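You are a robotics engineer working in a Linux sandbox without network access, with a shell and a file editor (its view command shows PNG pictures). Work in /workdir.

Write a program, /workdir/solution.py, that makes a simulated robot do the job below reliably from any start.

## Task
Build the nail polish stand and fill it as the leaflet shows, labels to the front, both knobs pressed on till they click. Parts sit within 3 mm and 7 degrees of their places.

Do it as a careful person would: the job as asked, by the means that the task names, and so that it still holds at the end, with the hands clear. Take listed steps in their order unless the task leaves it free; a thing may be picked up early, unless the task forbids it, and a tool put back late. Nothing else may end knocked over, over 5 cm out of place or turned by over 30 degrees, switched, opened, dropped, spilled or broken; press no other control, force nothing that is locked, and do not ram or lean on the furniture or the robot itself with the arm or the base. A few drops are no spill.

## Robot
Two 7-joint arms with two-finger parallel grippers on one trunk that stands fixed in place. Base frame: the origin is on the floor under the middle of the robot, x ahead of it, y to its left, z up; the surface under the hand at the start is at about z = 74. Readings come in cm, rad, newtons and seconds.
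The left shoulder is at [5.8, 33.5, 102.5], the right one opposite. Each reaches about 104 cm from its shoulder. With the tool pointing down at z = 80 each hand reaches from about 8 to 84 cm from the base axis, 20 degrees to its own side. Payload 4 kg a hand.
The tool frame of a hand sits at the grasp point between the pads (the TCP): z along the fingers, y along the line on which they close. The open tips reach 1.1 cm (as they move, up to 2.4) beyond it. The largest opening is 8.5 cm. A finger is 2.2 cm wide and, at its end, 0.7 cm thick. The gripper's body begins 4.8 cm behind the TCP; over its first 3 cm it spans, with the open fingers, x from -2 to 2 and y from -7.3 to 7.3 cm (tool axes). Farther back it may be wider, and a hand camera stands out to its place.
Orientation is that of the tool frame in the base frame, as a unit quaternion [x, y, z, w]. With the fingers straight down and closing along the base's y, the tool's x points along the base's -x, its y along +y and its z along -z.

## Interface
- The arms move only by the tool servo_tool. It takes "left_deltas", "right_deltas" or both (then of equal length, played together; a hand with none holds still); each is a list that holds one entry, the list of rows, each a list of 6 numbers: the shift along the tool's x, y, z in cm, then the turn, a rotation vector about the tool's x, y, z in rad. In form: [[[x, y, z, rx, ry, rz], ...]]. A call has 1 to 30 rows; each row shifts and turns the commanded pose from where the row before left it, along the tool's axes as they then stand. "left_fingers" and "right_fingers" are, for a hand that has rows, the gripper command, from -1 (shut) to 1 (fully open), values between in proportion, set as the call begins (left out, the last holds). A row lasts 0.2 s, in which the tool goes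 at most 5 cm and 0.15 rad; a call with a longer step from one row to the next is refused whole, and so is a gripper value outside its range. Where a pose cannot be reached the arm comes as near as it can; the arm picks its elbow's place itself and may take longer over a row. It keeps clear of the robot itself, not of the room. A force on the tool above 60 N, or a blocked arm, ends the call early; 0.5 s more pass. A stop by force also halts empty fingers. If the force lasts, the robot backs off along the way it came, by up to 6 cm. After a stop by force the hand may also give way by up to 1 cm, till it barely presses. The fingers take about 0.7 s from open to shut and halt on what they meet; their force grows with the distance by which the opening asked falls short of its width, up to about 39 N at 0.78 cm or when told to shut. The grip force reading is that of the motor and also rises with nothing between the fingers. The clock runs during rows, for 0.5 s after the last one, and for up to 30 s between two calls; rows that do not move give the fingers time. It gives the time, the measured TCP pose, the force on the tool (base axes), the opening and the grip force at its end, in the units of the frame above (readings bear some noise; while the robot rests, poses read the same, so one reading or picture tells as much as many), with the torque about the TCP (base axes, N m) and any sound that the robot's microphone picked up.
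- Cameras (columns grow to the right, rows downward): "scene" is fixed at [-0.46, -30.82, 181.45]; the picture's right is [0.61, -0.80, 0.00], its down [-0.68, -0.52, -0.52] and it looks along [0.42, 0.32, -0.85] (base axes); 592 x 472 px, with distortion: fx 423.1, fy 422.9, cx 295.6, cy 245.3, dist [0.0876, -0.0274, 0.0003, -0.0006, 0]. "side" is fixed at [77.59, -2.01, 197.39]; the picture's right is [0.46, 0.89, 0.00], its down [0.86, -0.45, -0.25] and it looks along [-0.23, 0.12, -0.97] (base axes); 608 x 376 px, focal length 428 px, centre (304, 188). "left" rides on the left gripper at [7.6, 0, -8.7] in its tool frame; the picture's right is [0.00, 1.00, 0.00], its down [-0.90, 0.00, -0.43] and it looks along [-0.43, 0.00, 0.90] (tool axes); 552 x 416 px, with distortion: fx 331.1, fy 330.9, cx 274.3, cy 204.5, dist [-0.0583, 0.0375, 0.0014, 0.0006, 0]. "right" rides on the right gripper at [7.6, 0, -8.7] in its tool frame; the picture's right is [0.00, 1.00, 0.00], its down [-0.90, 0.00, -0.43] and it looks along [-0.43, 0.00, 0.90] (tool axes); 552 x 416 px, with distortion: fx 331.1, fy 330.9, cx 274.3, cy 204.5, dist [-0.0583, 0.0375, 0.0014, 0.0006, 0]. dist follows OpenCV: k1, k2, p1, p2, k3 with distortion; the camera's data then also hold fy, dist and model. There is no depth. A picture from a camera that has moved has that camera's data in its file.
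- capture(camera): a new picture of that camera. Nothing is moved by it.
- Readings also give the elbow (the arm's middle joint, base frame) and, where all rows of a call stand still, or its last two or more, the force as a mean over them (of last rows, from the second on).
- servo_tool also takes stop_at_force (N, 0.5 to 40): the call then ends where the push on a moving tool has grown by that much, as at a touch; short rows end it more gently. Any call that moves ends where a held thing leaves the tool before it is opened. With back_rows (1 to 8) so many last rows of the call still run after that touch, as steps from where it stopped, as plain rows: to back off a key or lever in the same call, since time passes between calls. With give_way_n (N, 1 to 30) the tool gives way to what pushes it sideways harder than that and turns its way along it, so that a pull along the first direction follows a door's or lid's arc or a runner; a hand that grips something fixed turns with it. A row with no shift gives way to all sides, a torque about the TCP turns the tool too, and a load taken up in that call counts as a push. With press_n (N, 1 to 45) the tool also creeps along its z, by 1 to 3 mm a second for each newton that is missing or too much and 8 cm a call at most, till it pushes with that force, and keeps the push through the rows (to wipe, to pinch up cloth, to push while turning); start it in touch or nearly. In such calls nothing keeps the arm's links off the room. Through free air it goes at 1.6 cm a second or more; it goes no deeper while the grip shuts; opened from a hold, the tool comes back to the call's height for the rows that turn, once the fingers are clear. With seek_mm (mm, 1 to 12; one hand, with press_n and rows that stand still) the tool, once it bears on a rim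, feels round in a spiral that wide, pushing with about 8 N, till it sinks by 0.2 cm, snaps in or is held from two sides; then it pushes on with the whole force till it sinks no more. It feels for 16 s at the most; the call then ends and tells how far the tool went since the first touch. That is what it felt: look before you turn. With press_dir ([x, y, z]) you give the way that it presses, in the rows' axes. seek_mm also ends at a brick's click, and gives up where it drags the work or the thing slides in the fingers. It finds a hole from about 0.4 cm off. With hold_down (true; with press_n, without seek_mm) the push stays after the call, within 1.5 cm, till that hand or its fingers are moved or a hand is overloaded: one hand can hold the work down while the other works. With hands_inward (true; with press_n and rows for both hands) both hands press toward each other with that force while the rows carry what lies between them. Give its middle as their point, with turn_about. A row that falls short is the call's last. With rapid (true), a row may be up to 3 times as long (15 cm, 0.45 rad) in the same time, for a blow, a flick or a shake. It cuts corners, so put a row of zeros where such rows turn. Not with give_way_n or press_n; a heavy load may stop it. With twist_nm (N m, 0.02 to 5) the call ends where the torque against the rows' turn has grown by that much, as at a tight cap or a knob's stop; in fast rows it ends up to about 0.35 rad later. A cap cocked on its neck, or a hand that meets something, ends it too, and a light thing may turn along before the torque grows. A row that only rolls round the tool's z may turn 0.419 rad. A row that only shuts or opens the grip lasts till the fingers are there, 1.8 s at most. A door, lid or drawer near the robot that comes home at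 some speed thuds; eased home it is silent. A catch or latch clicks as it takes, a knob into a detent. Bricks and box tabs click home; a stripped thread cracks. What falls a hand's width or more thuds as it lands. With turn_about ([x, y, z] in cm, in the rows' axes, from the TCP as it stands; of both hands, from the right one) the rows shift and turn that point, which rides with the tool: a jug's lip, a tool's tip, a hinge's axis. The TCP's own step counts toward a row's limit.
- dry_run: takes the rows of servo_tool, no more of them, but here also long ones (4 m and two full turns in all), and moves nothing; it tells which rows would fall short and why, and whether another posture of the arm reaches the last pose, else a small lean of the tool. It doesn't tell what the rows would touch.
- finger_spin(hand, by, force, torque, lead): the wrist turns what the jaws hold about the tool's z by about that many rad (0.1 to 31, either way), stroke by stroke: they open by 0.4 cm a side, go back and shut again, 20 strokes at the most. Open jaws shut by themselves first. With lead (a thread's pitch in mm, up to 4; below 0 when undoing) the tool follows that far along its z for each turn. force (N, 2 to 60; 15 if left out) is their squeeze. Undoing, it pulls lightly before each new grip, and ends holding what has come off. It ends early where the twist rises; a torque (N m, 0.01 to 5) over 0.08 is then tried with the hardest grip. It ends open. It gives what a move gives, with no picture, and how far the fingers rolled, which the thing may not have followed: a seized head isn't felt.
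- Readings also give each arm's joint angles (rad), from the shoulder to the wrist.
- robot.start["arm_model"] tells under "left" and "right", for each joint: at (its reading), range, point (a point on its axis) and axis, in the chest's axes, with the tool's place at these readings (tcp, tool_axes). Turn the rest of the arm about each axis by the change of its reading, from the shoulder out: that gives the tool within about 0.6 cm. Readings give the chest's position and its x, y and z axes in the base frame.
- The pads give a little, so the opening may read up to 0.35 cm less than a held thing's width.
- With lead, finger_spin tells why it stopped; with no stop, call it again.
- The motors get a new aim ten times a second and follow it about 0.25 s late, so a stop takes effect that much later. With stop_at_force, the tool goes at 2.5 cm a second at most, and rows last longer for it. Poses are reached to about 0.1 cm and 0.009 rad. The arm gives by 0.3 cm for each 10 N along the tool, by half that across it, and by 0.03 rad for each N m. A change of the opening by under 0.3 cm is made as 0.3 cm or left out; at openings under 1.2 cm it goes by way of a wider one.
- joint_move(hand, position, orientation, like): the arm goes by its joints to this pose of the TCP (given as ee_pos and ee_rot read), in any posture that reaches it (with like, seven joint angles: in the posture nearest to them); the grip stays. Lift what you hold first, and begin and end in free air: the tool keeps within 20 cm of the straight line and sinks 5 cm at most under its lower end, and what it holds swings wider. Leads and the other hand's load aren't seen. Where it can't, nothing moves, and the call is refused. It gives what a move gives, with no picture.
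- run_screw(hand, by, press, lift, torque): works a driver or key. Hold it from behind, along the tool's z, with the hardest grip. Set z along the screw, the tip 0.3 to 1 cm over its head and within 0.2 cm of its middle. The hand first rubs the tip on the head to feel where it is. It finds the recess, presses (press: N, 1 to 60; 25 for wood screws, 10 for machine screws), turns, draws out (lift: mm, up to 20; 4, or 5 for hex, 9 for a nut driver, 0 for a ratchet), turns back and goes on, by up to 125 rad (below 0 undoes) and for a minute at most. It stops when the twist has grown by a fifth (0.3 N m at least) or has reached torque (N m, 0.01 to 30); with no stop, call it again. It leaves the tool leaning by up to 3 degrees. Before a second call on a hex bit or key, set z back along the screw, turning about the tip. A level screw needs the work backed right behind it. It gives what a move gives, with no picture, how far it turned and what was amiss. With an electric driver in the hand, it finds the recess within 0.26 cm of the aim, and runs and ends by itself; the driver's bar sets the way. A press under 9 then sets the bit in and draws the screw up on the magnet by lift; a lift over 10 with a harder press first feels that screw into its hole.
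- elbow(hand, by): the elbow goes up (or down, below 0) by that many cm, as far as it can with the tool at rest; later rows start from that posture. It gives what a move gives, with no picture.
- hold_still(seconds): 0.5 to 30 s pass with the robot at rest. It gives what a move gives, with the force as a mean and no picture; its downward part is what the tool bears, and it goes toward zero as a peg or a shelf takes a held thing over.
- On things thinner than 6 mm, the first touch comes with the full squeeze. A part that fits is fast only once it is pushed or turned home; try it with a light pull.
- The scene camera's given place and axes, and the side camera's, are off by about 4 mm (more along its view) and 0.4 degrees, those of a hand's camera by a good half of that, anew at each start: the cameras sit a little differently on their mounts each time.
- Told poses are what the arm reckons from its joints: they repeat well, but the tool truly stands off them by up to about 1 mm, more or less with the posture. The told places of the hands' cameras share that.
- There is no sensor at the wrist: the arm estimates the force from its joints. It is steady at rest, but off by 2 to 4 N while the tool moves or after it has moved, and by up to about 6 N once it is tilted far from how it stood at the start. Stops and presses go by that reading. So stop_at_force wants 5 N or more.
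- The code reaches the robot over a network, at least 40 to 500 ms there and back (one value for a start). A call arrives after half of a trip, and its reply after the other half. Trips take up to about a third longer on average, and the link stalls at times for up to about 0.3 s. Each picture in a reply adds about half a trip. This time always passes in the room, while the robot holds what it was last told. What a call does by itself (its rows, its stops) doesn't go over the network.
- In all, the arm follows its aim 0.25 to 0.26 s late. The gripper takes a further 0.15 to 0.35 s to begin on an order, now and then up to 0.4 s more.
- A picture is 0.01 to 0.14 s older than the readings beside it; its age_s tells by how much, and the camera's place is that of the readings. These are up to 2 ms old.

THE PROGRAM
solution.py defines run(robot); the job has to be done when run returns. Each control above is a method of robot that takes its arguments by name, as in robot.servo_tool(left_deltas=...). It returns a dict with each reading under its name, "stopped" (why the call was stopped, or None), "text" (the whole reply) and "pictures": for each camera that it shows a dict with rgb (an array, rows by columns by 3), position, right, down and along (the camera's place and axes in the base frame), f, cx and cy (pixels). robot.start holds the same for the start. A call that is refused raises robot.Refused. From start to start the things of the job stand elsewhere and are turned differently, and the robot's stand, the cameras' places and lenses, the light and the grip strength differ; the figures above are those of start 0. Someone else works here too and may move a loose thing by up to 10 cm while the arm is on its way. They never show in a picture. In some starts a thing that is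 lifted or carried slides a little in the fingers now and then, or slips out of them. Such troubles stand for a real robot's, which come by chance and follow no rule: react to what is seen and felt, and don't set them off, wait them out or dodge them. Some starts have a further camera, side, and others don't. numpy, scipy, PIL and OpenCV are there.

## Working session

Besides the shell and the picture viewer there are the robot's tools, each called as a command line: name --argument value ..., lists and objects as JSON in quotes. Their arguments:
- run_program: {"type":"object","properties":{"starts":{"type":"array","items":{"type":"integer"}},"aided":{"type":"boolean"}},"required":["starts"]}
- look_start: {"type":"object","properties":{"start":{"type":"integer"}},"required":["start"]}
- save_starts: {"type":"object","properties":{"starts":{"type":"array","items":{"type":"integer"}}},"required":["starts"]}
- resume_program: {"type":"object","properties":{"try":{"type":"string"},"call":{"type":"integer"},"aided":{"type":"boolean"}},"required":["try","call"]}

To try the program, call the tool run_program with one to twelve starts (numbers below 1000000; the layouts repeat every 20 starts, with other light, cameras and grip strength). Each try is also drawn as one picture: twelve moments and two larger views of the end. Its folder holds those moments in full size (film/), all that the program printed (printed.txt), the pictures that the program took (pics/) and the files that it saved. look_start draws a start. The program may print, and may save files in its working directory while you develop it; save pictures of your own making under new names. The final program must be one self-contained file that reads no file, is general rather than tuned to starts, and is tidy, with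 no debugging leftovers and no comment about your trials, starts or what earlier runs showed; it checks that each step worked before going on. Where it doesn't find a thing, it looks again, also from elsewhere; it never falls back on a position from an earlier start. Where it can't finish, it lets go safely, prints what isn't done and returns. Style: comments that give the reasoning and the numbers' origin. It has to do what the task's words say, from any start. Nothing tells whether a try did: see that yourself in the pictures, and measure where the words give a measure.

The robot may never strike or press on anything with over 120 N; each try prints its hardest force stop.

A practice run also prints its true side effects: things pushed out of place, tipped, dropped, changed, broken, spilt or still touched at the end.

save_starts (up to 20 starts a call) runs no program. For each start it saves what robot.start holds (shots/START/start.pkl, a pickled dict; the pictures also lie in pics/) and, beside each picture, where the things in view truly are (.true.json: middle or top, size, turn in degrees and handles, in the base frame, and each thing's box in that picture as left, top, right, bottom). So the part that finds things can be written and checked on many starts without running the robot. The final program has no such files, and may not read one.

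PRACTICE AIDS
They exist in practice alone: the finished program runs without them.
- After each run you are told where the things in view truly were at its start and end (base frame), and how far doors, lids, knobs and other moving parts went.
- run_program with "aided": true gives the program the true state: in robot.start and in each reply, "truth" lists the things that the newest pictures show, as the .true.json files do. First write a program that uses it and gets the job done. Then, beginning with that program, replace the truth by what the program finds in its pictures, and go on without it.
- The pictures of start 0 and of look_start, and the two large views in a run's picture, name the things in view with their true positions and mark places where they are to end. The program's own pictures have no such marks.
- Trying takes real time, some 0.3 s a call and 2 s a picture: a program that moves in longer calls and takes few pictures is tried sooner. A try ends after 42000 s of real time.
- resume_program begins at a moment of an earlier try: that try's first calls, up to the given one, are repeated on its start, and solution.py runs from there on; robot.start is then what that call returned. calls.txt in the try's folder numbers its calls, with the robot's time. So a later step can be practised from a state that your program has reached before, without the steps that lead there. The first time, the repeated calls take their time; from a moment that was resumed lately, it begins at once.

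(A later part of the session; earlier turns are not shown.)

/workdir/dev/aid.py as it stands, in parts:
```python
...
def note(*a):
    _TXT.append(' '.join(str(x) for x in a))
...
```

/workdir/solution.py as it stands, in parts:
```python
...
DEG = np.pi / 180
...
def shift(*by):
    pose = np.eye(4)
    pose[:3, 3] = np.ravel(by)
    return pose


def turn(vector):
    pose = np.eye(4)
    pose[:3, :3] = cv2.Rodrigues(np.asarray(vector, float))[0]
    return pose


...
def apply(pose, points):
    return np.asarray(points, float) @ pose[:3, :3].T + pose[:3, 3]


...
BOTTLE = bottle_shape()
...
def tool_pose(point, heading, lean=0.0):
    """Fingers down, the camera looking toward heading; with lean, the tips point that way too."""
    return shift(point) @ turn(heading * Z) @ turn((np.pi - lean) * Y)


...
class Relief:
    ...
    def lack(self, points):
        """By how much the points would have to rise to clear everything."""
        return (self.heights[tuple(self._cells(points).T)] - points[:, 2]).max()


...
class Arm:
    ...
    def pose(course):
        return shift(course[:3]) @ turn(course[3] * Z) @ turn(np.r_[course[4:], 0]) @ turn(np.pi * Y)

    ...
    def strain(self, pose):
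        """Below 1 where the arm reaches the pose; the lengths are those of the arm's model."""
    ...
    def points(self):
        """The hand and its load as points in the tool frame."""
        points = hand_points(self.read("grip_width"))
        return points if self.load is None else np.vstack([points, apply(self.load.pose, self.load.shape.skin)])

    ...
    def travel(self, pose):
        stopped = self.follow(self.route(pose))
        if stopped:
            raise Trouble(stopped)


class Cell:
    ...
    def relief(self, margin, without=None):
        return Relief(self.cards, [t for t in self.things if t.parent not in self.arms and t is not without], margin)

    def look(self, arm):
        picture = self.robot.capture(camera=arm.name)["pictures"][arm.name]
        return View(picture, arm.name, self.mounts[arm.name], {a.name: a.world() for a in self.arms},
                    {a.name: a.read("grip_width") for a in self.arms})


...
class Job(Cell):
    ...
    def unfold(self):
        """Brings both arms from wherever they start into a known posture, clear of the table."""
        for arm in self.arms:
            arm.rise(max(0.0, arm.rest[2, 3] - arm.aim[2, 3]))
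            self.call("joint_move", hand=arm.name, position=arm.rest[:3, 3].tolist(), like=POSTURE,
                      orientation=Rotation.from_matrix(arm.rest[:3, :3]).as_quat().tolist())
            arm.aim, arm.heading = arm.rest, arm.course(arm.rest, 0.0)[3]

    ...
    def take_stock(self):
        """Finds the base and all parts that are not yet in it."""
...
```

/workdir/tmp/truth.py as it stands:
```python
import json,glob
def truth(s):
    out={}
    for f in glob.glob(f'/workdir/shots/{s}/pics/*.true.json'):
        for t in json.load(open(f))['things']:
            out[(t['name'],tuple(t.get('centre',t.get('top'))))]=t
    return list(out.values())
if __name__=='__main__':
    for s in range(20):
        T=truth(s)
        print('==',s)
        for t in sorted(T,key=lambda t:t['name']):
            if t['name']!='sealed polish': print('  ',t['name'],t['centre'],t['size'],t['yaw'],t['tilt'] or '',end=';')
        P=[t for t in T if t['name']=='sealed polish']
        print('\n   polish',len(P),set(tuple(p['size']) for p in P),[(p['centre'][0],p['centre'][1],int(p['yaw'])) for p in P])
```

```bash
cd /workdir && cat src/40_task.py dev/aid.py
```

```text
# ---------------------------------------------------------------- the leaflet

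# Seen from the front, from left to right; the bottom row first.
ROWS = (("red", "orange", "yellow"), ("green", "blue", "purple", "pink"), ("brown", "grey", "black"))


class Seat:
    """A part's place in the stand; depth is how far above it the part first meets its joint."""

    def __init__(self, shape, x, y, z, depth, colour=None):
        self.shape, self.depth, self.colour = shape, depth, colour
        self.pose = shift(x, y, z + BASE.high[2] - TONGUE)
        self.thing = None

    def __str__(self):
        return str(Thing(self.shape, self.pose, self.colour))


def leaflet():
    """The seats in the leaflet's order."""
    seats = [Seat(SIDE, x, 0, 0, TONGUE) for x in ENDS[::-1]]
    seats += [Seat(s, 0, y, z, PEG_HEIGHT) for s, y, z in zip((TIER3, TIER4, TIER3), STEP_Y, STEP_Z)]
    seats.append(Seat(RAIL, 0, RAIL_Y, NOTCH_FLOOR - 2.5, NOTCH_LIP - NOTCH_FLOOR + 2.5))
    for row, y, z in reversed(list(zip(ROWS, STEP_Y, STEP_Z))):
        seats += [Seat(BOTTLE, x, y, z + WELL_FLOOR, TIER3.high[2] - WELL_FLOOR, colour)
                  for x, colour in zip(well_places(len(row)), row)]
    seats.append(Seat(HEADER, 0, DOWEL_Y, POST_TOP, DOWEL_TOP - POST_TOP))
    top = POST_TOP + HEADER.high[2]
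    return seats + [Seat(KNOB, x, DOWEL_Y, top, DOWEL_TOP - top) for x in ENDS[::-1]]


# ---------------------------------------------------------------- grasps

class Grasp:
    """The tool's pose in a part's frame; the fingers' lowest corner is level with the point."""

    def __init__(self, width, point, heading, lean, cost=0.0):
        self.width, self.cost = width, cost + abs(lean) / 30
        lean *= DEG
        pad = np.add(point, Z * (1.1 * abs(np.sin(lean)) + 0.6 * np.cos(lean)))
        self.pose = tool_pose(pad, heading * DEG, lean) @ shift(0, 0, 0.6 - tip_reach(width))


def grasps(shape):
    """The ways to hold a part that is the right way up; leaning the hand adds to the reach."""
    product = itertools.product
    if shape is SIDE:       # by the top step, over its centre of mass, the camera over the steps
        return [Grasp(BOARD, (0, y, 7.3), 90, lean) for y, lean in product((1.4, 2.4), (0, 12, 24))]
    if shape is BOTTLE:     # by the cap, the camera facing the label
        return [Grasp(1.5, (0, 0, 4.4), 90 + a, lean, abs(a) / 30)
                for a, lean in product((0, 20, -20), (0, 10, 20, 30, -10))]
    if shape is KNOB:
        return [Grasp(2.2, (0, 0, 0.25), a, lean) for a, lean in product(range(0, 360, 30), (0, 15))]
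    # Long parts are held a little off their middle, so that the camera sees one of their joints.
    width, z = 2 * shape.high[1], max(0.2, shape.high[2] - 2.2)
    return [Grasp(width, (-way * x, 0, z), 90 - 90 * way, lean, abs(x - 1.5) / 5)
            for way, x, lean in product((1, -1), (1.5, 0, 3, -1.5, -3), (0, 15, -15, 25, -25))]


def same_looks(shape):
    """The turns about the upright that leave a part looking the same."""
    return [turn(a * DEG * Z) for a in range(0, 360, {SIDE: 360, BOTTLE: 360, KNOB: 90}.get(shape, 180))]


def joints(shape):
    """Points of a part that have to meet their counterparts."""
    half = {SIDE: (0, 5.0), BOTTLE: (1.3, 1.3), KNOB: (0, 0)}.get(shape, (SIDE_X, 0))
    return np.outer((1, -1), (*half, 0))


def label_contrast(views, bottle, known):
    """How much paler than the polish the bottle's front is where the label should be."""
    points = apply(bottle.world(), grid(span(0.7, 0.175), [-1.3], 1.9 + span(0.6, 0.2)))
    plain, total, weight = 0.85 * min(COLOURS[bottle.colour]), 0.0, 0.1
    for view in views:
        eye = apply(inv(bottle.world()), view.camera()[:3, 3]) + 1.3 * Y
        colours = view.colours(points, [t for t in known if t is not bottle])
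        if eye[1] < -0.2 * norm(eye) and len(colours) > len(points) / 2:
            # A picture counts by the label's size in it.
            size = -eye[1] * (20 / norm(eye)) ** 3 / 5
            total, weight = total + size * (np.percentile(colours.min(1), 75) - plain), weight + size
    return total / weight


# ---------------------------------------------------------------- the job

HOVER = 7.0         # above a grasp, the camera sees the whole part between the open fingers
TOUCH = 8.0         # N; the force reading wanders by up to 4 N in free air
FOUND = 0.6         # share of a thing's outline that has to lie on edges
POSTURE = [-1.05, 0.4, -0.6, 1.37, 0.18, 1.7, 2.9]      # at rest: elbow up and a little out


class Job(Cell):
    def __init__(self, robot):
        super().__init__(robot)
        self.seats = leaflet()
        self.base = None
        self.overview = []

    def stand(self):
        return [self.base] + [s.thing for s in self.seats if s.thing]

    # ------------------------------------------------------------ finding things

    def unfold(self):
        """Brings both arms from wherever they start into a known posture, clear of the table."""
        for arm in self.arms:
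            arm.rise(max(0.0, arm.rest[2, 3] - arm.aim[2, 3]))
            self.call("joint_move", hand=arm.name, position=arm.rest[:3, 3].tolist(), like=POSTURE,
                      orientation=Rotation.from_matrix(arm.rest[:3, :3]).as_quat().tolist())
            arm.aim, arm.heading = arm.rest, arm.course(arm.rest, 0.0)[3]

    def make_way(self, arm):
        for other in self.arms:
            if other is not arm and norm(other.aim[:3, 3] - other.rest[:3, 3]) > 1:
                other.travel(other.rest)

    def survey(self):
        """Pictures of the whole table. Opposite headings also show how the cameras sit."""
        views = []
        stations = [(48, 46, 20, -8), (48, 27, 0, -8), (48, 8, 0, -8), (46, 14, 90, -10),
                    (38, 8, 180, -10), (38, 27, 180, -10), (38, 46, 180, -10)]
        for arm in self.arms:
            self.make_way(arm)
            for x, y, heading, lean in stations:
                arm.travel(tool_pose((x, y * arm.sign, 107), heading * DEG * arm.sign, lean * DEG))
                views.append(self.look(arm))
        return views

    def take_stock(self):
        """Finds the base and all parts that are not yet in it."""
        views = self.overview = self.survey()
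        self.things = []

        def find(shapes, count, level=TABLE):
            found = sightings(views, [(s, resting(s, level)) for s in shapes], self.things, count)
            self.things += found
            return found

        # Broad parts can be found with the cameras as told, and then show how these really sit.
        broad = [Thing(s, pose) for s, n in ((BASE, 1), (PLANK, 3))
                 for _, pose in candidates(views, s, resting(s), [], n)]
        self.calibrate(views, broad, (10, 6, 3))
        self.base, = find([BASE], 1)
        find([HEADER], 1)
        find([TIER3, TIER4], 3)
        racked = find([SIDE], 2, TABLE + 0.7) + find([RAIL], 1, TABLE + 0.5)
        middle = np.mean([t.pose[:3, 3] for t in racked], axis=0)
        self.calibrate(views, self.things, (4, 2, 2))
        self.things.append(Thing(RACK, shift(*middle[:2], TABLE) @ turn(yaw_of(racked[0].pose) * Z)))
        bottles = find([BOTTLE], 10)
        find([KNOB], 2)
        names = [c for row in ROWS for c in row]
        colours = np.array([polish_colour(views, b, self.things) for b in bottles])
        for name, i in zip(*linear_sum_assignment([colour_gap(colours, n) for n in names])):
            bottles[i].colour = names[name]
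        self.cards = cards_relief(views, self.things)
        # The base fits either way round: its front is taken to face the robot, or else the left.
        if self.base.pose[:3, 1] @ (X - 0.6 * Y) < 0:
            self.base.pose = self.base.pose @ turn(np.pi * Z)

    def calibrate(self, views, things, reaches):
        freedom = {t: on_a_level(t) for t in things}
        freedom.update({v.mount: [0.3] * 3 + [0.006] * 3 for v in views})
        freedom.update({v.sway: [0.03] * 3 + [0.0005] * 3 for v in views})
        shares = fit(views, things, freedom, things, reaches)
        note('calibrate', np.array(shares), *[sv(m.pose) for m in self.mounts.values()])

    # ------------------------------------------------------------ picking up

    def hover_over(self, seat):
        """Where a part waits for a look: above its seat, and clear in front of steps and posts."""
        return self.base.world() @ shift(0, -1.6, seat.depth + 2.0) @ seat.pose

    def plan(self, things, seat):
        """The best arm, thing, grasp, opening and turn that suit both ends of the way."""
        here, options = self.relief(0.2), []
        for arm, thing, grasp, spin in itertools.product(self.arms, things, grasps(seat.shape), same_looks(seat.shape)):
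            start, end = thing.world() @ grasp.pose, self.hover_over(seat) @ spin @ grasp.pose
            strain = max(arm.strain(shift(HOVER * Z) @ start), arm.strain(shift(3 * Z) @ end))
            turning = abs(arm.unwound(start)[3] - arm.unwound(end)[3])
            if strain < 1:
                cost = grasp.cost + 10 * max(0, strain - 0.92) + turning / 10 + norm((start - end)[:3, 3]) / 100
                options.append((cost, arm, thing, grasp, spin))
        for _, arm, thing, grasp, spin in sorted(options, key=lambda o: o[0]):
            end = self.base.world() @ seat.pose @ spin @ grasp.pose
            if here.lack(apply(end, hand_points(grasp.width + 1.0))) < 0:
                for opening in grasp.width + np.array([1.8, 1.2, 0.7]):
                    if here.lack(apply(thing.world() @ grasp.pose, hand_points(opening))) < 0:
                        return arm, thing, grasp, opening, spin
        raise Trouble(f"no grasp of the {seat} is free and in reach")

    def fetch(self, seat):
        """Picks up a part for the seat. Returns the arm that holds it."""
        things = [t for t in self.things if t.parent is None and (t.shape, t.colour) == (seat.shape, seat.colour)]
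        views = list(self.overview)
        for _ in range(6):
            if seat.shape is BOTTLE:
                faces = [Thing(BOTTLE, things[0].pose @ turn(a * DEG * Z), seat.colour) for a in (0, 90, 180, 270)]
                others = [t for t in self.things if t is not things[0]]
                note('faces', np.array([label_contrast(views, f, others) for f in faces]))
                things[0].pose = max(faces, key=lambda f: label_contrast(views, f, others)).pose
            arm, thing, grasp, opening, spin = self.plan(things, seat)
            self.make_way(arm)
            arm.travel(shift(HOVER * Z) @ thing.world() @ grasp.pose)
            views.append(self.look(arm))
            before = thing.pose
            share = settle(views[-1:], thing, self.things)
            note('pre', arm.name, round(share, 2), sv(before, thing.pose), 'grasp', grasp.pose[:3, 3], grasp.pose[:3, 2], opening)
            if share < FOUND:
                raise Trouble(f"the {seat} is not where it was")
            if seat.shape is BOTTLE: note('label', label_contrast(views[-1:], thing, self.things))
            if seat.shape is not BOTTLE or label_contrast(views[-1:], thing, self.things) > 15:
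                break
        self.pick(arm, thing, grasp, opening)
        thing.pose = thing.pose @ inv(spin)
        return arm

    def pick(self, arm, thing, grasp, opening):
        pose = thing.world() @ grasp.pose
        arm.grip(opening)
        arm.move(shift(HOVER * Z) @ pose)
        if arm.move(pose, stride=0.5, stop_at_force=TOUCH):
            arm.rise(HOVER)
            raise Trouble(f"the fingers met something beside the {thing}")
        arm.grip(0)
        note('grip', arm.read('grip_width'), arm.read('grasp_force'), sv(pose, arm.world()))
        if abs(arm.read("grip_width") - grasp.width) > 0.4:
            arm.grip(opening)
            arm.rise(HOVER)
            raise Trouble(f"the fingers missed the {thing}")
        thing.pose, thing.parent, arm.load = inv(arm.world()) @ thing.world(), arm, thing
        arm.rise(2.0, stride=0.5)

    # ------------------------------------------------------------ putting in

    def measure(self, arm):
        """Finds the stand and the hand's load anew, both in the same picture."""
        view, load = self.look(arm), arm.load
        frame = [t for t in self.stand() if t.shape not in (BOTTLE, KNOB)]
        b, p = self.base.pose, load.pose
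        freedom = {self.base: [0.3, 0.3, 0.04, 0.001, 0.001, 0.03]}
        freedom.update({t: [0.02] * 3 + [0.002] * 3 for t in frame[1:]})
        shares = fit([view], frame, freedom, self.things, (6, 3, 2))
        share, = fit([view], [load], {load: [0.1] * 3 + [0.03] * 3}, self.things, (10, 5, 3, 2))
        note('measure', np.round(shares, 2), sv(b, self.base.pose), 'load', round(share, 2), sv(p, load.pose))

    def miss(self, thing, seat):
        """How far each joint of the thing is from its place, in the stand's axes."""
        points = joints(thing.shape)
        return apply(inv(self.base.world() @ seat.pose) @ thing.world(), points) - points

    def align(self, arm, seat):
        """Brings the load over its joint. The arm stops anywhere within a millimetre, so it
        steps aside and comes back until the readings say that it has stopped well."""
        goal = self.base.world() @ shift((seat.depth + 0.4) * Z) @ seat.pose @ inv(arm.load.pose)
        front = -self.base.world()[:3, 1]
        arm.move(shift(1.0 * front) @ goal, goal, stride=1.0)
        for attempt in range(16):
            miss = np.abs(self.miss(arm.load, seat)[:, :2]).max()
            note('  align', round(miss, 3), sv(goal, arm.world()))
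            if miss < 0.03 + 0.002 * attempt:
                return
            aim = arm.aim @ step_pose(step_between(arm.world(), goal) / (attempt + 2))
            arm.move(shift(0.4 * front + 0.3 * Z) @ aim @ turn(np.sin((attempt + 1) * np.arange(2, 5)) * DEG), aim, stride=1.0)

    def insert(self, arm, seat):
        thing = arm.load
        arm.travel(self.hover_over(seat) @ inv(thing.pose))
        for attempt in range(6):
            self.measure(arm)
            self.align(arm, seat)
            high = self.miss(thing, seat)[:, 2].mean()
            stopped = arm.rise(-high, stride=0.2, stop_at_force=TOUCH)
            note('lowered', (stopped or '')[:25], self.miss(thing, seat).ravel(), arm.read('force'), arm.read('moment'))
            self.measure(arm)
            note('SEEN', self.miss(thing, seat).ravel())
            if seat.shape is KNOB:
                self.call("servo_tool", **{f"{arm.name}_deltas": [[STILL] * 12]}, press_n=45)
                note([l for l in self.readings['text'].split('\n') if not l.startswith(('chest', 'right_' if arm is self.left else 'left_'))])
                arm.aim = arm.world()
                self.measure(arm)
                note('PRESSED', self.miss(thing, seat).ravel())
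            if self.miss(thing, seat)[:, 2].max() < 0.3:
                break
            arm.rise(high - self.miss(thing, seat)[:, 2].min() + 0.5, stride=0.5)
        else:
            raise Trouble(f"the {seat} does not go in")
        thing.pose, thing.parent, arm.load, seat.thing = seat.pose, self.base, None, thing
        arm.grip(arm.read("grip_width") + 1.0)
        arm.rise(HOVER, stride=1.5)
        arm.grip(WIDE)
        view = self.look(arm)
        fit([view], [t for t in self.stand() if t is not thing and t.shape not in (BOTTLE, KNOB)], {self.base: [0.3, 0.3, 0.04, 0.001, 0.001, 0.03]}, self.things)
        share, = fit([view], [thing], {thing: [0.05] * 3 + [0.01] * 3}, self.things)
        note('PLACED', seat, round(share, 2), sv(seat.pose, thing.pose), self.readings['clock'])

    def work(self):
        self.unfold()
        self.take_stock()
        for seat in self.seats:
            note('==', seat)
            self.insert(self.fetch(seat), seat)
        self.make_way(None)


def run(robot):
    Job(robot).work()
# ---- development aids (never part of the final program)
import pickle,time,sys
np.set_printoptions(precision=3,suppress=True,linewidth=200,floatmode='fixed')
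KIND={'stand base':BASE,'stepped side':SIDE,'back rail':RAIL,'header sign':HEADER,'three-well tier':TIER3,'four-well tier':TIER4,'sealed polish':BOTTLE}
LOG=[]; TAG=['']; _TXT=[]
def note(*a):
    _TXT.append(' '.join(str(x) for x in a))
def save_log(extra=None):
    pickle.dump(LOG,open('log.pkl','wb')); open('notes.txt','w').write('\n'.join(_TXT)+'\n')
def sv(a,b=None):
    s=step_between(np.eye(4),a) if b is None else step_between(a,b)
    return np.r_[s[:3],s[3:]/DEG]
def from_truth(T):
    return [Thing(KIND[t['name']],shift(t['centre'])@turn(t['yaw']*DEG*Z)@shift(-KIND[t['name']].middle)) for t in T if t['name'] in KIND]
def dump_things(c):
    return [(t.shape.name,t.colour,t.pose.copy(),None if t.parent is None else t.parent.name if t.parent in c.arms else 'base') for t in c.things]
def _look(s,arm):
    r=s.robot.capture(camera=arm.name); p=r['pictures'][arm.name]
    d=dict(tag=sys._getframe(1).f_code.co_name,picture=p,name=arm.name,tools={a.name:a.world() for a in s.arms},openings={a.name:a.read('grip_width') for a in s.arms},q=arm.read('joint angles'),truth=r.get('truth'),things=dump_things(s),mounts={k:m.pose.copy() for k,m in s.mounts.items()})
    LOG.append(d); note('  pic',len(LOG)-1,arm.name,d['tag'])
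    v=View(p,arm.name,s.mounts[arm.name],d['tools'],d['openings']); v.index=len(LOG)-1
    return v
Cell.look=_look
_run=run
def run(robot):
    try: _run(robot)
    except Exception:
        import traceback; note(traceback.format_exc()); print(traceback.format_exc()[-300:])
    finally: save_log()
_call=Cell.call
def _c(s,control,**k):
    r=_call(s,control,**k); snd={a:b for a,b in s.readings.items() if 'sound' in a or 'heard' in a}
    if r or snd: note('  !',s.readings['clock'],sys._getframe(1).f_code.co_name,r,snd or '')
    return r
Cell.call=_c
```

```bash
cd /workdir && cat dev/off.py dev/show.py dev/mont.py; ls runs
```

```text
"offline helpers: exec the src modules, load logs, draw overlays"
import glob,pickle,sys,time,json
for f in sorted(glob.glob('/workdir/src/*.py')): exec(compile(open(f).read(),f,'exec'))
np.set_printoptions(precision=3,suppress=True,linewidth=200,sign=' ',floatmode='fixed')
sys.path.insert(0,'/workdir/tmp')
from truth import truth
KIND={'stand base':BASE,'stepped side':SIDE,'back rail':RAIL,'header sign':HEADER,'three-well tier':TIER3,'four-well tier':TIER4,'sealed polish':BOTTLE}
def true_things(s):
    return [Thing(KIND[t['name']],shift(t['centre'])@turn(t['yaw']*DEG*Z)@shift(-KIND[t['name']].middle)) for t in truth(s%20)]
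def load(f):
    mounts={n:Camera() for n in('left','right')}; V=[]
    for l in pickle.load(open(f,'rb')):
        if l['name'] not in mounts: continue
        v=View(l['picture'],l['name'],mounts[l['name']],l['tools'],l['openings']); v.tag=l['tag']; v.q=l['q']; v.log=l; V.append(v)
    return V,mounts
def draw(v,things,scale=2,scene=None,flip=True,crop=None):
    im=cv2.resize(np.clip(v.rgb[...,::-1],0,255).astype(np.uint8),None,fx=scale,fy=scale,interpolation=cv2.INTER_CUBIC)
    for t in things:
        m=Match(v,t,things if scene is None else scene,2)
        if not len(m.points): continue
        miss,tr=m.misses(1.)
        for p,a,b,w in zip(m.pixels,miss,tr,m.weight):
            c=(255,128,0) if w==0 else (0,255,0) if abs(a)<.4 and b>0 else (0,255,255) if abs(a)<1 and b>0 else (0,0,255)
            q=np.round((p+.5)*scale-.5).astype(int); im[q[1]:q[1]+1+(scale>2),q[0]:q[0]+1+(scale>2)]=c
    im=np.ascontiguousarray(im[::-1,::-1]) if flip else im
    if crop: im=im[int(crop[1]*scale):int(crop[3]*scale),int(crop[0]*scale):int(crop[2]*scale)]
    return im
def sheet(ims,cols,out='/workdir/tmp/a.png'):
    H=max(i.shape[0] for i in ims);W=max(i.shape[1] for i in ims)
    M=np.zeros((H*((len(ims)+cols-1)//cols),W*cols,3),np.uint8)
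    for k,i in enumerate(ims): M[k//cols*H:k//cols*H+i.shape[0],k%cols*W:k%cols*W+i.shape[1]]=i
    cv2.imwrite(out,M)
def sv(a,b=None):
    s=step_between(np.eye(4),a) if b is None else step_between(a,b)
    return np.r_[s[:3],s[3:]/DEG]
def plane_ls(views,things,scene):
    keys={};A=[];b=[];W=[]
    for v in views:
        for t in things:
            m=Match(v,t,scene,3)
            if not len(m.points): continue
            pcs=v.outline(t,scene); miss,tr=m.misses(1.5); P=t.world(v)
            for k in range(3):
                pass
            G=np.stack([((v.project(apply(P,m.points+.01*np.eye(3)[k]))-m.pixels)*m.normal).sum(1)/.01 for k in range(3)],1)
            for p,g,e,w in zip(pcs,G,miss,tr*m.weight):
                ax=np.abs(p[3:])>1e-9
                if ax.sum()!=1 or w<.02: continue
                if not any(np.isclose(p[:3],t.shape.edges[:,:3]).all(1)): continue
                r={}
                for k in np.nonzero(~ax)[0]: r[keys.setdefault((int(k),round(float(p[k]),2)),len(keys))]=g[k]
                A.append(r);b.append(e);W.append(w)
    M=np.zeros((len(A),len(keys)))
    for i,r in enumerate(A):
        for j,g in r.items(): M[i,j]=g
    W=np.array(W)/.3**2; H=M.T@(M*W[:,None])+np.eye(len(keys))/.3**2; x=np.linalg.solve(H,M.T@(W*b)); sd=np.sqrt(np.diag(np.linalg.inv(H)))
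    for k in range(3): print(' ','xyz'[k],'  '.join(f'{v}:{v+x[j]:.3f}±{sd[j]*1000:.0f}' for (a,v),j in sorted(keys.items()) if a==k and sd[j]<.1))
def shape_ls(views,things,scene,make,p,freedom,its=6,reach=4):
    "Gauss-Newton on shape parameters of round things: misses against outline change"
    p=np.array(p,float)
    for it in range(its):
        for t in things: t.shape=make(p)
        if freedom: fit(views,things,{t:freedom for t in things},scene,(reach,))
        A=[];b=[];W=[]
        S=[make(p+.02*np.eye(len(p))[k]) for k in range(len(p))]
        for v in views:
            for t in things:
                s0=t.shape; m=Match(v,t,scene,reach)
                if len(m.points)<8: continue
                miss,tr=m.misses(reach/2); J=[]
                for s in S:
                    t.shape=s; pc=v.outline(t,[]); q=v.project(apply(t.world(v),(pc[:,None,:3]+np.linspace(-.5,.5,5)[:,None]*pc[:,None,3:]).reshape(-1,3)))
                    d=q[None]-m.pixels[:,None]; j=np.argmin(norm(d),1); J.append((d[np.arange(len(j)),j]*m.normal).sum(1)/.02)
                t.shape=s0; A.append(np.array(J).T); b.append(miss); W.append(tr*m.weight)
        A=np.vstack(A);b=np.concatenate(b);W=np.concatenate(W)
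        p+=np.linalg.solve(A.T@(A*W[:,None])+np.eye(len(p))*30,A.T@(W*b))
    print(p,np.sqrt((W*b*b).sum()/W.sum()))
    for t in things: t.shape=make(p)
    return p
def zoom(v,t,things,half=3,size=330,scene=None,at=None):
    c=apply(t.world(v),t.shape.middle if at is None else at); r=half*v.focal[0]/norm(c-v.camera()[:3,3]); p=v.size-1-v.project(c)
    if not v.inside(p): return np.zeros((size,size,3),np.uint8)
    sc=size/2/r; im=draw(v,things,sc,scene); im=cv2.copyMakeBorder(im,size,size,size,size,0); q=(p*sc).astype(int)+size//2
    return np.ascontiguousarray(im[q[1]:q[1]+size,q[0]:q[0]+size])
def pair_ls(pairs,make,p,freedom,its=6,reach=3,damp=30):
    p=np.array(p,float)
    for it in range(its):
        A=[];b=[];W=[]; s0=make(p); S=[make(p+.02*np.eye(len(p))[k]) for k in range(len(p))]; H=np.eye(len(p))*damp; g=np.zeros(len(p))
        for v,t,scene in pairs:
            t.shape=s0; fit([v],[t],{t:freedom},scene,(reach,))
            m=Match(v,t,scene,reach)
            if len(m.points)<8: continue
            miss,tr=m.misses(reach/2); J=[]
            for s in S:
                t.shape=s; pc=v.outline(t,[]); q=v.project(apply(t.world(v),(pc[:,None,:3]+np.linspace(-.5,.5,5)[:,None]*pc[:,None,3:]).reshape(-1,3)))
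                d=q[None]-m.pixels[:,None]; j=np.argmin(norm(d),1); J.append(np.clip((d[np.arange(len(j)),j]*m.normal).sum(1)/.02,-40,40))
            t.shape=s0
            for k in (0,1,5): J.append(((v.project(apply(t.world(v)@step_pose(np.eye(6)[k]*.001),m.points))-m.pixels)*m.normal).sum(1)/.001)
            A=np.array(J).T; w=tr*m.weight; F=A.T@(A*w[:,None])+np.eye(len(J))*1e-3; f=A.T@(w*miss); n=len(p); K=F[:n,n:]@np.linalg.inv(F[n:,n:]+np.eye(3))
            H+=F[:n,:n]-K@F[n:,:n]; g+=f[:n]-K@f[n:]; b.append(miss); W.append(w)
        p+=np.linalg.solve(H,g)
    b=np.concatenate(b);W=np.concatenate(W); print(len(pairs),p,np.sqrt((W*b*b).sum()/W.sum()))
    return p
# show.py run cols scale idx... : pictures with the things as known at the NEXT picture (i.e. after fitting)
exec(open('/workdir/dev/off.py').read())
SH={s.name:s for s in(BASE,SIDE,TIER3,TIER4,RAIL,HEADER,KNOB,BOTTLE,RACK)}
class FakeArm:
    def __init__(s,n): s.name=n
    def world(s,view=None): return view.tools[s.name]
def things_of(l):
    T=[Thing(SH[n],p,c) for n,c,p,_ in l]
    for t,x in zip(T,l): t.parent=None if x[3] is None else [u for u in T if u.shape is BASE][0] if x[3]=='base' else FakeArm(x[3])
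    return T
def run_dir(r): return sorted(glob.glob(f'/workdir/runs/{r}*'))[-1]
if __name__=='__main__':
    V,M=load(run_dir(sys.argv[1])+'/log.pkl'); ims=[]
    for i in map(int,sys.argv[4:]):
        v=V[i]
        for k in M: M[k].pose=V[-1].log['mounts'][k]
        im=draw(v,[t for t in things_of(v.log.get('after',v.log['things'])) if t.shape is not RACK],float(sys.argv[3])); cv2.putText(im,f'{i} {v.tag}',(4,14),0,.5,(0,255,255),1); ims.append(im)
    sheet(ims,int(sys.argv[2]))
import sys,pickle,cv2,numpy as np
# mont.py out cols scale rot files...
out,cols,sc,rot=sys.argv[1],int(sys.argv[2]),float(sys.argv[3]),int(sys.argv[4])
ims=[]
for f in sys.argv[5:]:
    crop=None
    if '@' in f: f,c=f.split('@'); crop=list(map(int,c.split(',')))
    if f.endswith('.pkl'): im=pickle.load(open(f,'rb'))['pic']['rgb'][:,:,::-1]
    else: im=cv2.imread(f)
    if rot: im=im[::-1,::-1]
    if crop: im=im[crop[1]:crop[3],crop[0]:crop[2]]
    im=cv2.resize(np.ascontiguousarray(im),None,fx=sc,fy=sc,interpolation=cv2.INTER_CUBIC if sc>1 else cv2.INTER_AREA)
    cv2.putText(im,f.split('/')[-1][:-4],(4,14),0,.5,(0,255,255),1); ims.append(im)
H=max(i.shape[0] for i in ims);W=max(i.shape[1] for i in ims)
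M=np.zeros((H*((len(ims)+cols-1)//cols),W*cols,3),np.uint8)
for k,i in enumerate(ims): M[k//cols*H:k//cols*H+i.shape[0],k%cols*W:k%cols*W+i.shape[1]]=i
cv2.imwrite(out,M)
002_start4
003_start4
004_start4
005_start5
006_start5
007_start4
007_start7
008_start3
009_start0
010_start0
011_start0
```

```bash
cd /workdir && ls runs/011_start0 && tail -60 runs/011_start0/notes.txt
```

```text
calls.txt
film
film.png
log.pkl
notes.txt
pics
printed.txt
solution.py
measure [0.440 0.770 0.940 0.950 0.940 0.950 0.950] [ 0.023 -0.004 -0.013  0.018 -0.002 -0.004] load 0.96 [ 0.004  0.020 -0.010  0.462 -0.152  0.717]
SEEN [0.013 0.085 0.490 0.041 0.058 0.452]
  pic 50 left measure
measure [0.430 0.890 0.930 0.990 0.910 1.000 0.960] [-0.042 -0.014 -0.012 -0.014 -0.016  0.023] load 0.83 [-0.046 -0.039 -0.114 -1.289  0.294  0.481]
  align 0.145 [-0.127  0.013  0.072  0.082 -0.075  0.082]
  align 0.091 [-0.034 -0.078  0.011  0.076 -0.188 -0.034]
  align 0.072 [-0.070  0.033  0.028 -0.265  0.046 -0.016]
  align 0.026 [ 0.016 -0.059  0.007 -0.261 -0.070  0.097]
lowered  [0.073 0.018 0.369 0.070 0.022 0.372] [-0.9, 0.2, 8.1] [-0.04, 0.28, 0.1]
  pic 51 left measure
measure [0.440 0.790 0.920 0.990 0.950 0.950 0.950] [ 0.045 -0.004  0.001 -0.049  0.008 -0.029] load 0.94 [ 0.028  0.025  0.023  0.031 -0.057  0.545]
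SEEN [0.040 0.049 0.396 0.062 0.027 0.392]
  pic 52 left measure
measure [0.430 0.850 0.930 0.970 0.890 0.990 0.980] [-0.019 -0.019  0.003 -0.051 -0.017  0.011] load 0.94 [-0.039 -0.128 -0.156 -2.400  0.367  1.793]
  align 0.105 [-0.086 -0.074  0.050  0.134 -0.065  0.171]
  align 0.062 [-0.041  0.004 -0.034  0.329 -0.181 -0.302]
  align 0.016 [-0.018 -0.028  0.002 -0.327  0.066  0.088]
lowered  [0.068 0.038 0.290 0.066 0.040 0.307] [0.0, 0.7, 8.3] [-0.12, 0.5, -0.02]
  pic 53 left measure
measure [0.450 0.820 0.910 0.970 0.970 0.980 0.950] [ 0.034  0.045 -0.011  0.013  0.021  0.009] load 0.91 [ 0.021  0.084  0.004  0.441 -0.242 -0.484]
SEEN [0.063 0.069 0.319 0.039 0.094 0.304]
  pic 54 left measure
measure [0.580 0.850 0.930 0.980 0.970 0.990 0.960] [-0.020 -0.036  0.013 -0.005 -0.000  0.018] load 0.92 [ 0.010 -0.005  0.044  0.456 -0.005 -0.753]
  align 0.146 [-0.088 -0.103 -0.021  0.188 -0.409  0.253]
  align 0.084 [-0.031 -0.087  0.033 -0.047 -0.058  0.042]
  align 0.056 [-0.010 -0.078  0.041 -0.156  0.174  0.051]
  align 0.045 [-0.053 -0.005 -0.012 -0.158  0.059  0.050]
  align 0.012 [ 0.018 -0.028 -0.001 -0.161 -0.055  0.048]
lowered  [0.010 0.112 0.337 0.014 0.108 0.330] [-0.9, 0.5, 7.6] [-0.03, 0.03, -0.01]
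  pic 55 left measure
measure [0.450 0.810 0.920 0.990 0.960 0.980 0.950] [ 0.009  0.006  0.008  0.003  0.009 -0.026] load 0.93 [ 0.026 -0.004  0.033  0.252 -0.174 -0.051]
SEEN [0.025 0.100 0.370 0.027 0.098 0.344]
  pic 56 left measure
measure [0.000 0.860 0.930 0.990 0.950 1.000 0.960] [ 0.006 -0.009 -0.008 -0.010 -0.022 -0.027] load 0.92 [-0.036 -0.086 -0.136 -2.072  0.570  1.501]
  align 0.151 [-0.128 -0.127 -0.032  0.036 -0.156  0.183]
  align 0.078 [-0.003 -0.065 -0.039  0.030 -0.279  0.186]
  align 0.069 [-0.062 -0.052  0.041 -0.083 -0.037  0.079]
  align 0.058 [-0.046 -0.063  0.018 -0.231 -0.028 -0.370]
  align 0.073 [ 0.011 -0.036 -0.020  0.235 -0.045 -0.289]
  align 0.042 [ 0.003 -0.037  0.062  0.031 -0.041  0.070]
  align 0.043 [-0.000 -0.006  0.023  0.260 -0.049  0.054]
  align 0.028 [ 0.011 -0.007  0.032  0.145 -0.045  0.062]
lowered  [0.082 0.055 0.282 0.079 0.059 0.263] [-1.2, -1.0, 6.5] [-0.06, 0.17, 0.08]
  pic 57 left measure
measure [0.450 0.820 0.920 0.980 0.980 0.960 0.960] [-0.009  0.013 -0.002  0.028  0.014  0.061] load 0.88 [-0.035  0.022  0.040  0.683  0.226 -0.891]
SEEN [0.079 0.051 0.331 0.032 0.099 0.293]
Traceback (most recent call last):
  File "solution.py", line 1194, in run
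    try: _run(robot)
         ~~~~^^^^^^^
  File "solution.py", line 1168, in run
    Job(robot).work()
    ~~~~~~~~~~~~~~~^^
  File "solution.py", line 1163, in work
    self.insert(self.fetch(seat), seat)
    ~~~~~~~~~~~^^^^^^^^^^^^^^^^^^^^^^^^
  File "solution.py", line 1148, in insert
    raise Trouble(f"the {seat} does not go in")
<run_path>.Trouble: the brown bottle does not go in
```

View /workdir/runs/011_start0/film.png

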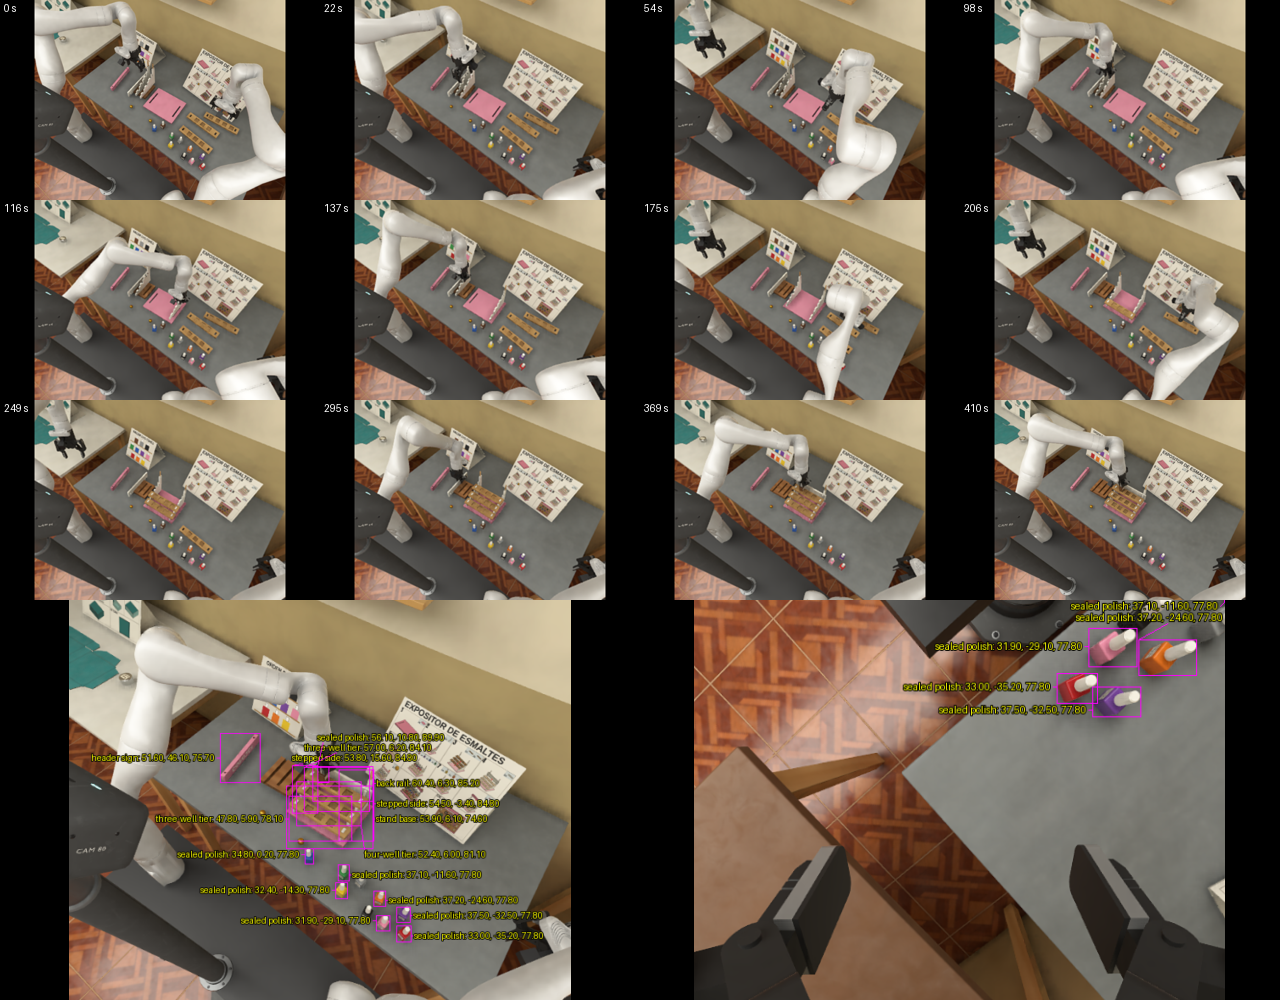

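```bash
cd /workdir && grep -n "" runs/011_start0/notes.txt | sed -n '/brown/,$p' | head -40; grep -n -i "capture" runs/011_start0/calls.txt | sed -n '42,50p'
```

```text
143:== brown bottle
144:faces [-0.562  0.000  4.590  0.000]
145:  pic 40 left fetch
146:pre left 0.9 [-0.009  0.045 -0.023  0.212  0.100 -1.593] grasp [-0.000 -0.000  6.816] [ 0.000  0.000 -1.000] 3.3
147:label 4.1840450805477705
148:faces [ 4.579  0.000 -0.681  0.000]
149:  pic 41 left fetch
150:pre left 0.92 [-0.024  0.030 -0.022  0.144  0.149  0.041] grasp [-0.000 -0.000  6.816] [ 0.000  0.000 -1.000] 3.3
151:label 8.16882652428033
152:faces [ 5.853  0.000 -1.096  0.000]
153:  pic 42 left fetch
154:pre left 0.91 [-0.002  0.042 -0.023  0.144  0.106  0.514] grasp [-0.000 -0.000  6.816] [ 0.000  0.000 -1.000] 3.3
155:label 8.314280665312435
156:faces [ 6.702  0.000 -1.326  0.000]
157:  pic 43 left fetch
158:pre left 0.91 [-0.011  0.021 -0.021  0.179 -0.004  0.317] grasp [-0.000 -0.000  6.816] [ 0.000  0.000 -1.000] 3.3
159:label 5.657009081874419
160:faces [ 6.631  0.000 -1.373  0.000]
161:  pic 44 left fetch
162:pre left 0.91 [-0.004  0.035 -0.013  0.234 -0.008  0.383] grasp [-0.000 -0.000  6.816] [ 0.000  0.000 -1.000] 3.3
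163:label 12.336031565430721
164:faces [ 7.810  0.000 -1.519  0.000]
165:  pic 45 left fetch
166:pre left 0.89 [ 0.006  0.032 -0.008  0.242 -0.061  0.381] grasp [-0.000 -0.000  6.816] [ 0.000  0.000 -1.000] 3.3
167:label 7.609066744718191
168:grip 1.44 38.7 [ 0.038  0.115 -0.191 -0.303  0.163 -0.049]
169:  pic 46 left measure
170:measure [0.700 0.980 0.910 1.000 0.890 0.980 0.970] [ 0.031  0.017  0.043  0.015  0.037 -0.007] load 0.78 [ 0.024  0.055 -0.251 -2.058 -1.245  2.147]
171:  align 0.15 [-0.156  0.029 -0.119 -0.118  0.040  0.080]
172:  align 0.094 [-0.055 -0.011 -0.094  0.335 -0.298 -0.276]
173:  align 0.053 [-0.045  0.048 -0.082  0.002  0.035  0.422]
174:  align 0.063 [-0.054 -0.042 -0.055 -0.007 -0.071 -0.152]
175:  align 0.06 [-0.034  0.028 -0.053 -0.007 -0.186 -0.154]
176:  align 0.031 [-0.034 -0.012 -0.075 -0.231  0.038  0.197]
177:  ! 361.5 follow stopped in row 7 (left hand): the force on the tool changed by as much as was asked; the commanded pose now lies on the row's line, as far along as the tool got 
178:lowered stopped in row 7 (left ha [-0.058  0.025  0.559 -0.066  0.033  0.571] [-0.1, -1.2, 2.5] [0.06, 0.16, 0.06]
179:  pic 47 left measure
180:measure [0.000 0.900 0.950 0.980 0.900 0.980 0.950] [-0.017 -0.000  0.005  0.029 -0.024  0.003] load 0.71 [ 0.020  0.055 -0.071 -0.985 -0.488  0.175]
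181:SEEN [-0.021  0.090  0.471 -0.021  0.091  0.508]
182:  pic 48 left measure
184:184 324.4 s capture
186:186 326.7 s capture
188:188 329.2 s capture
190:190 331.7 s capture
192:192 334.1 s capture
200:200 352.9 s capture
208:208 361.6 s capture
210:210 363.1 s capture
219:219 372.8 s capture
```

```bash
cd /workdir && python3 dev/show.py 011 2 1.3 44 45 46 47
```

```text
(no output)
```

View /workdir/tmp/a.png

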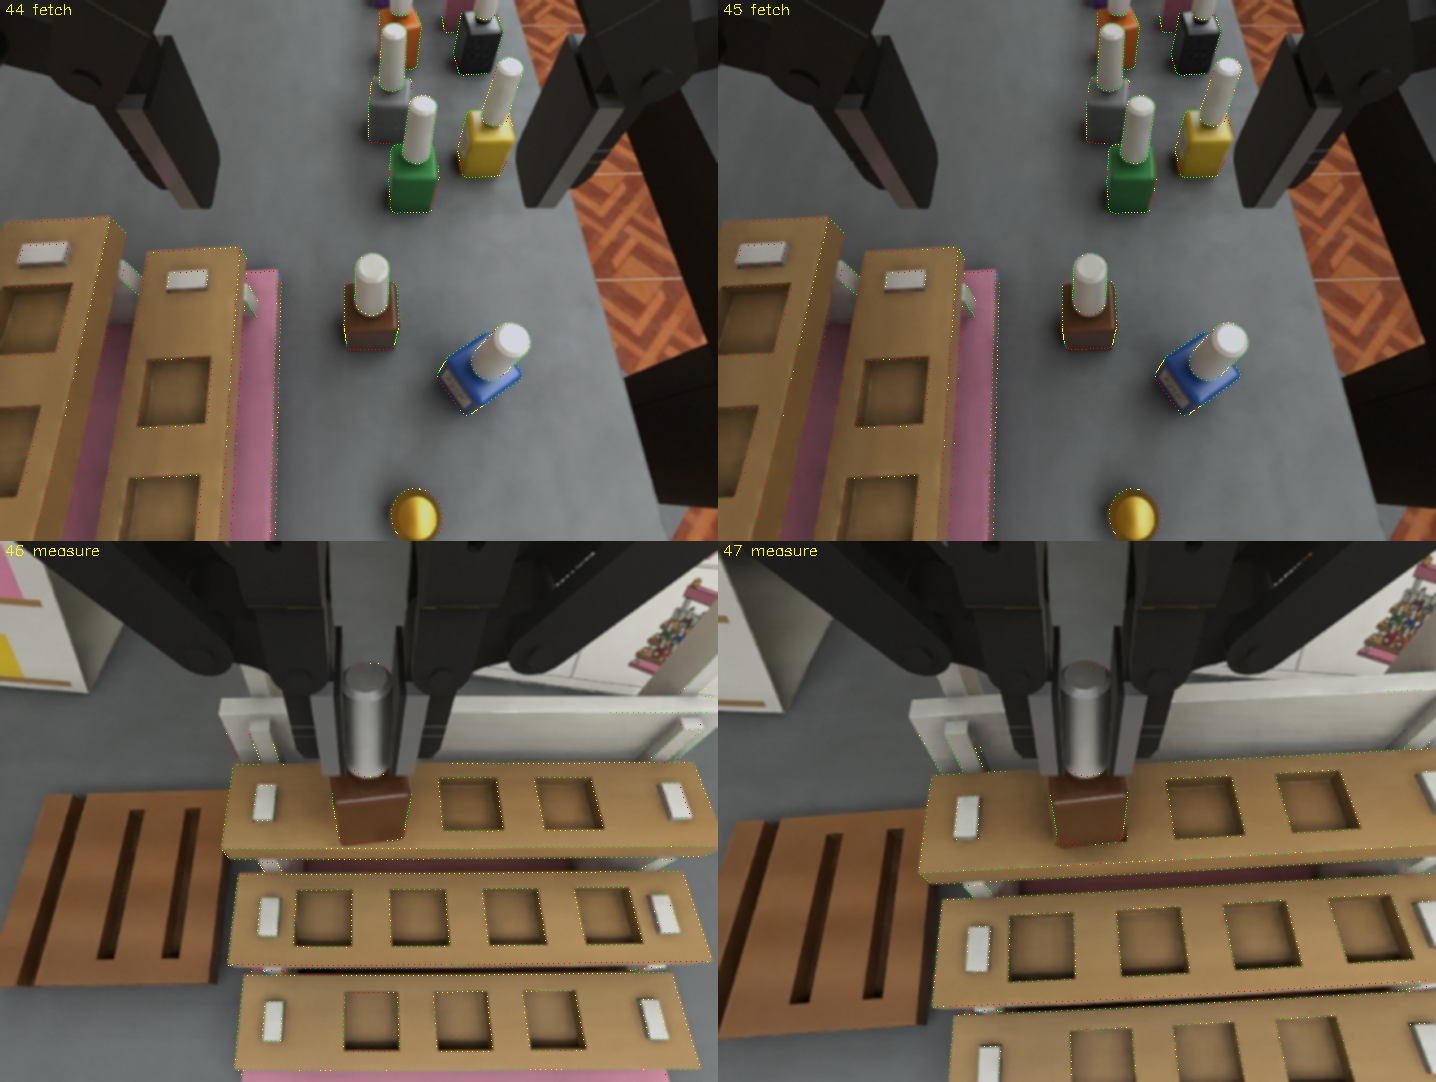

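```bash
cd /workdir && cat > dev/x_survey.py <<'E'
def _work(s):
    s.unfold(); t0=time.process_time()
    try: s.take_stock()
    except Exception as e: print('stock',repr(e))
    print(len(s.things),'things',round(time.process_time()-t0),'s')
    B=np.array([t.pose[:3,3] for t in s.things if t.shape is BOTTLE]); B=B[np.argsort(B[:,1])]
    C=[B[:5].mean(0),B[5:].mean(0)]
    a=s.right
    for h in (-180,-270,-90,0):
        for c in C:
            for lean in (0,-10,-20):
                p=tool_pose(np.r_[c[:2],89],h*DEG,lean*DEG); p=shift(apply(turn(h*DEG*Z),-7*X))@p
                if a.strain(p)<1: break
            else: continue
            p=shift(max(0,s.relief(2).lack(apply(p,a.points()))+2)*Z)@p
            try: a.travel(p)
            except Trouble as e: note(h,e)
            s.look(a)
        C=C[::-1]
Job.work=_work
E
cat src/*.py dev/aid.py dev/x_survey.py > solution.py
```

```text
(no output)
```

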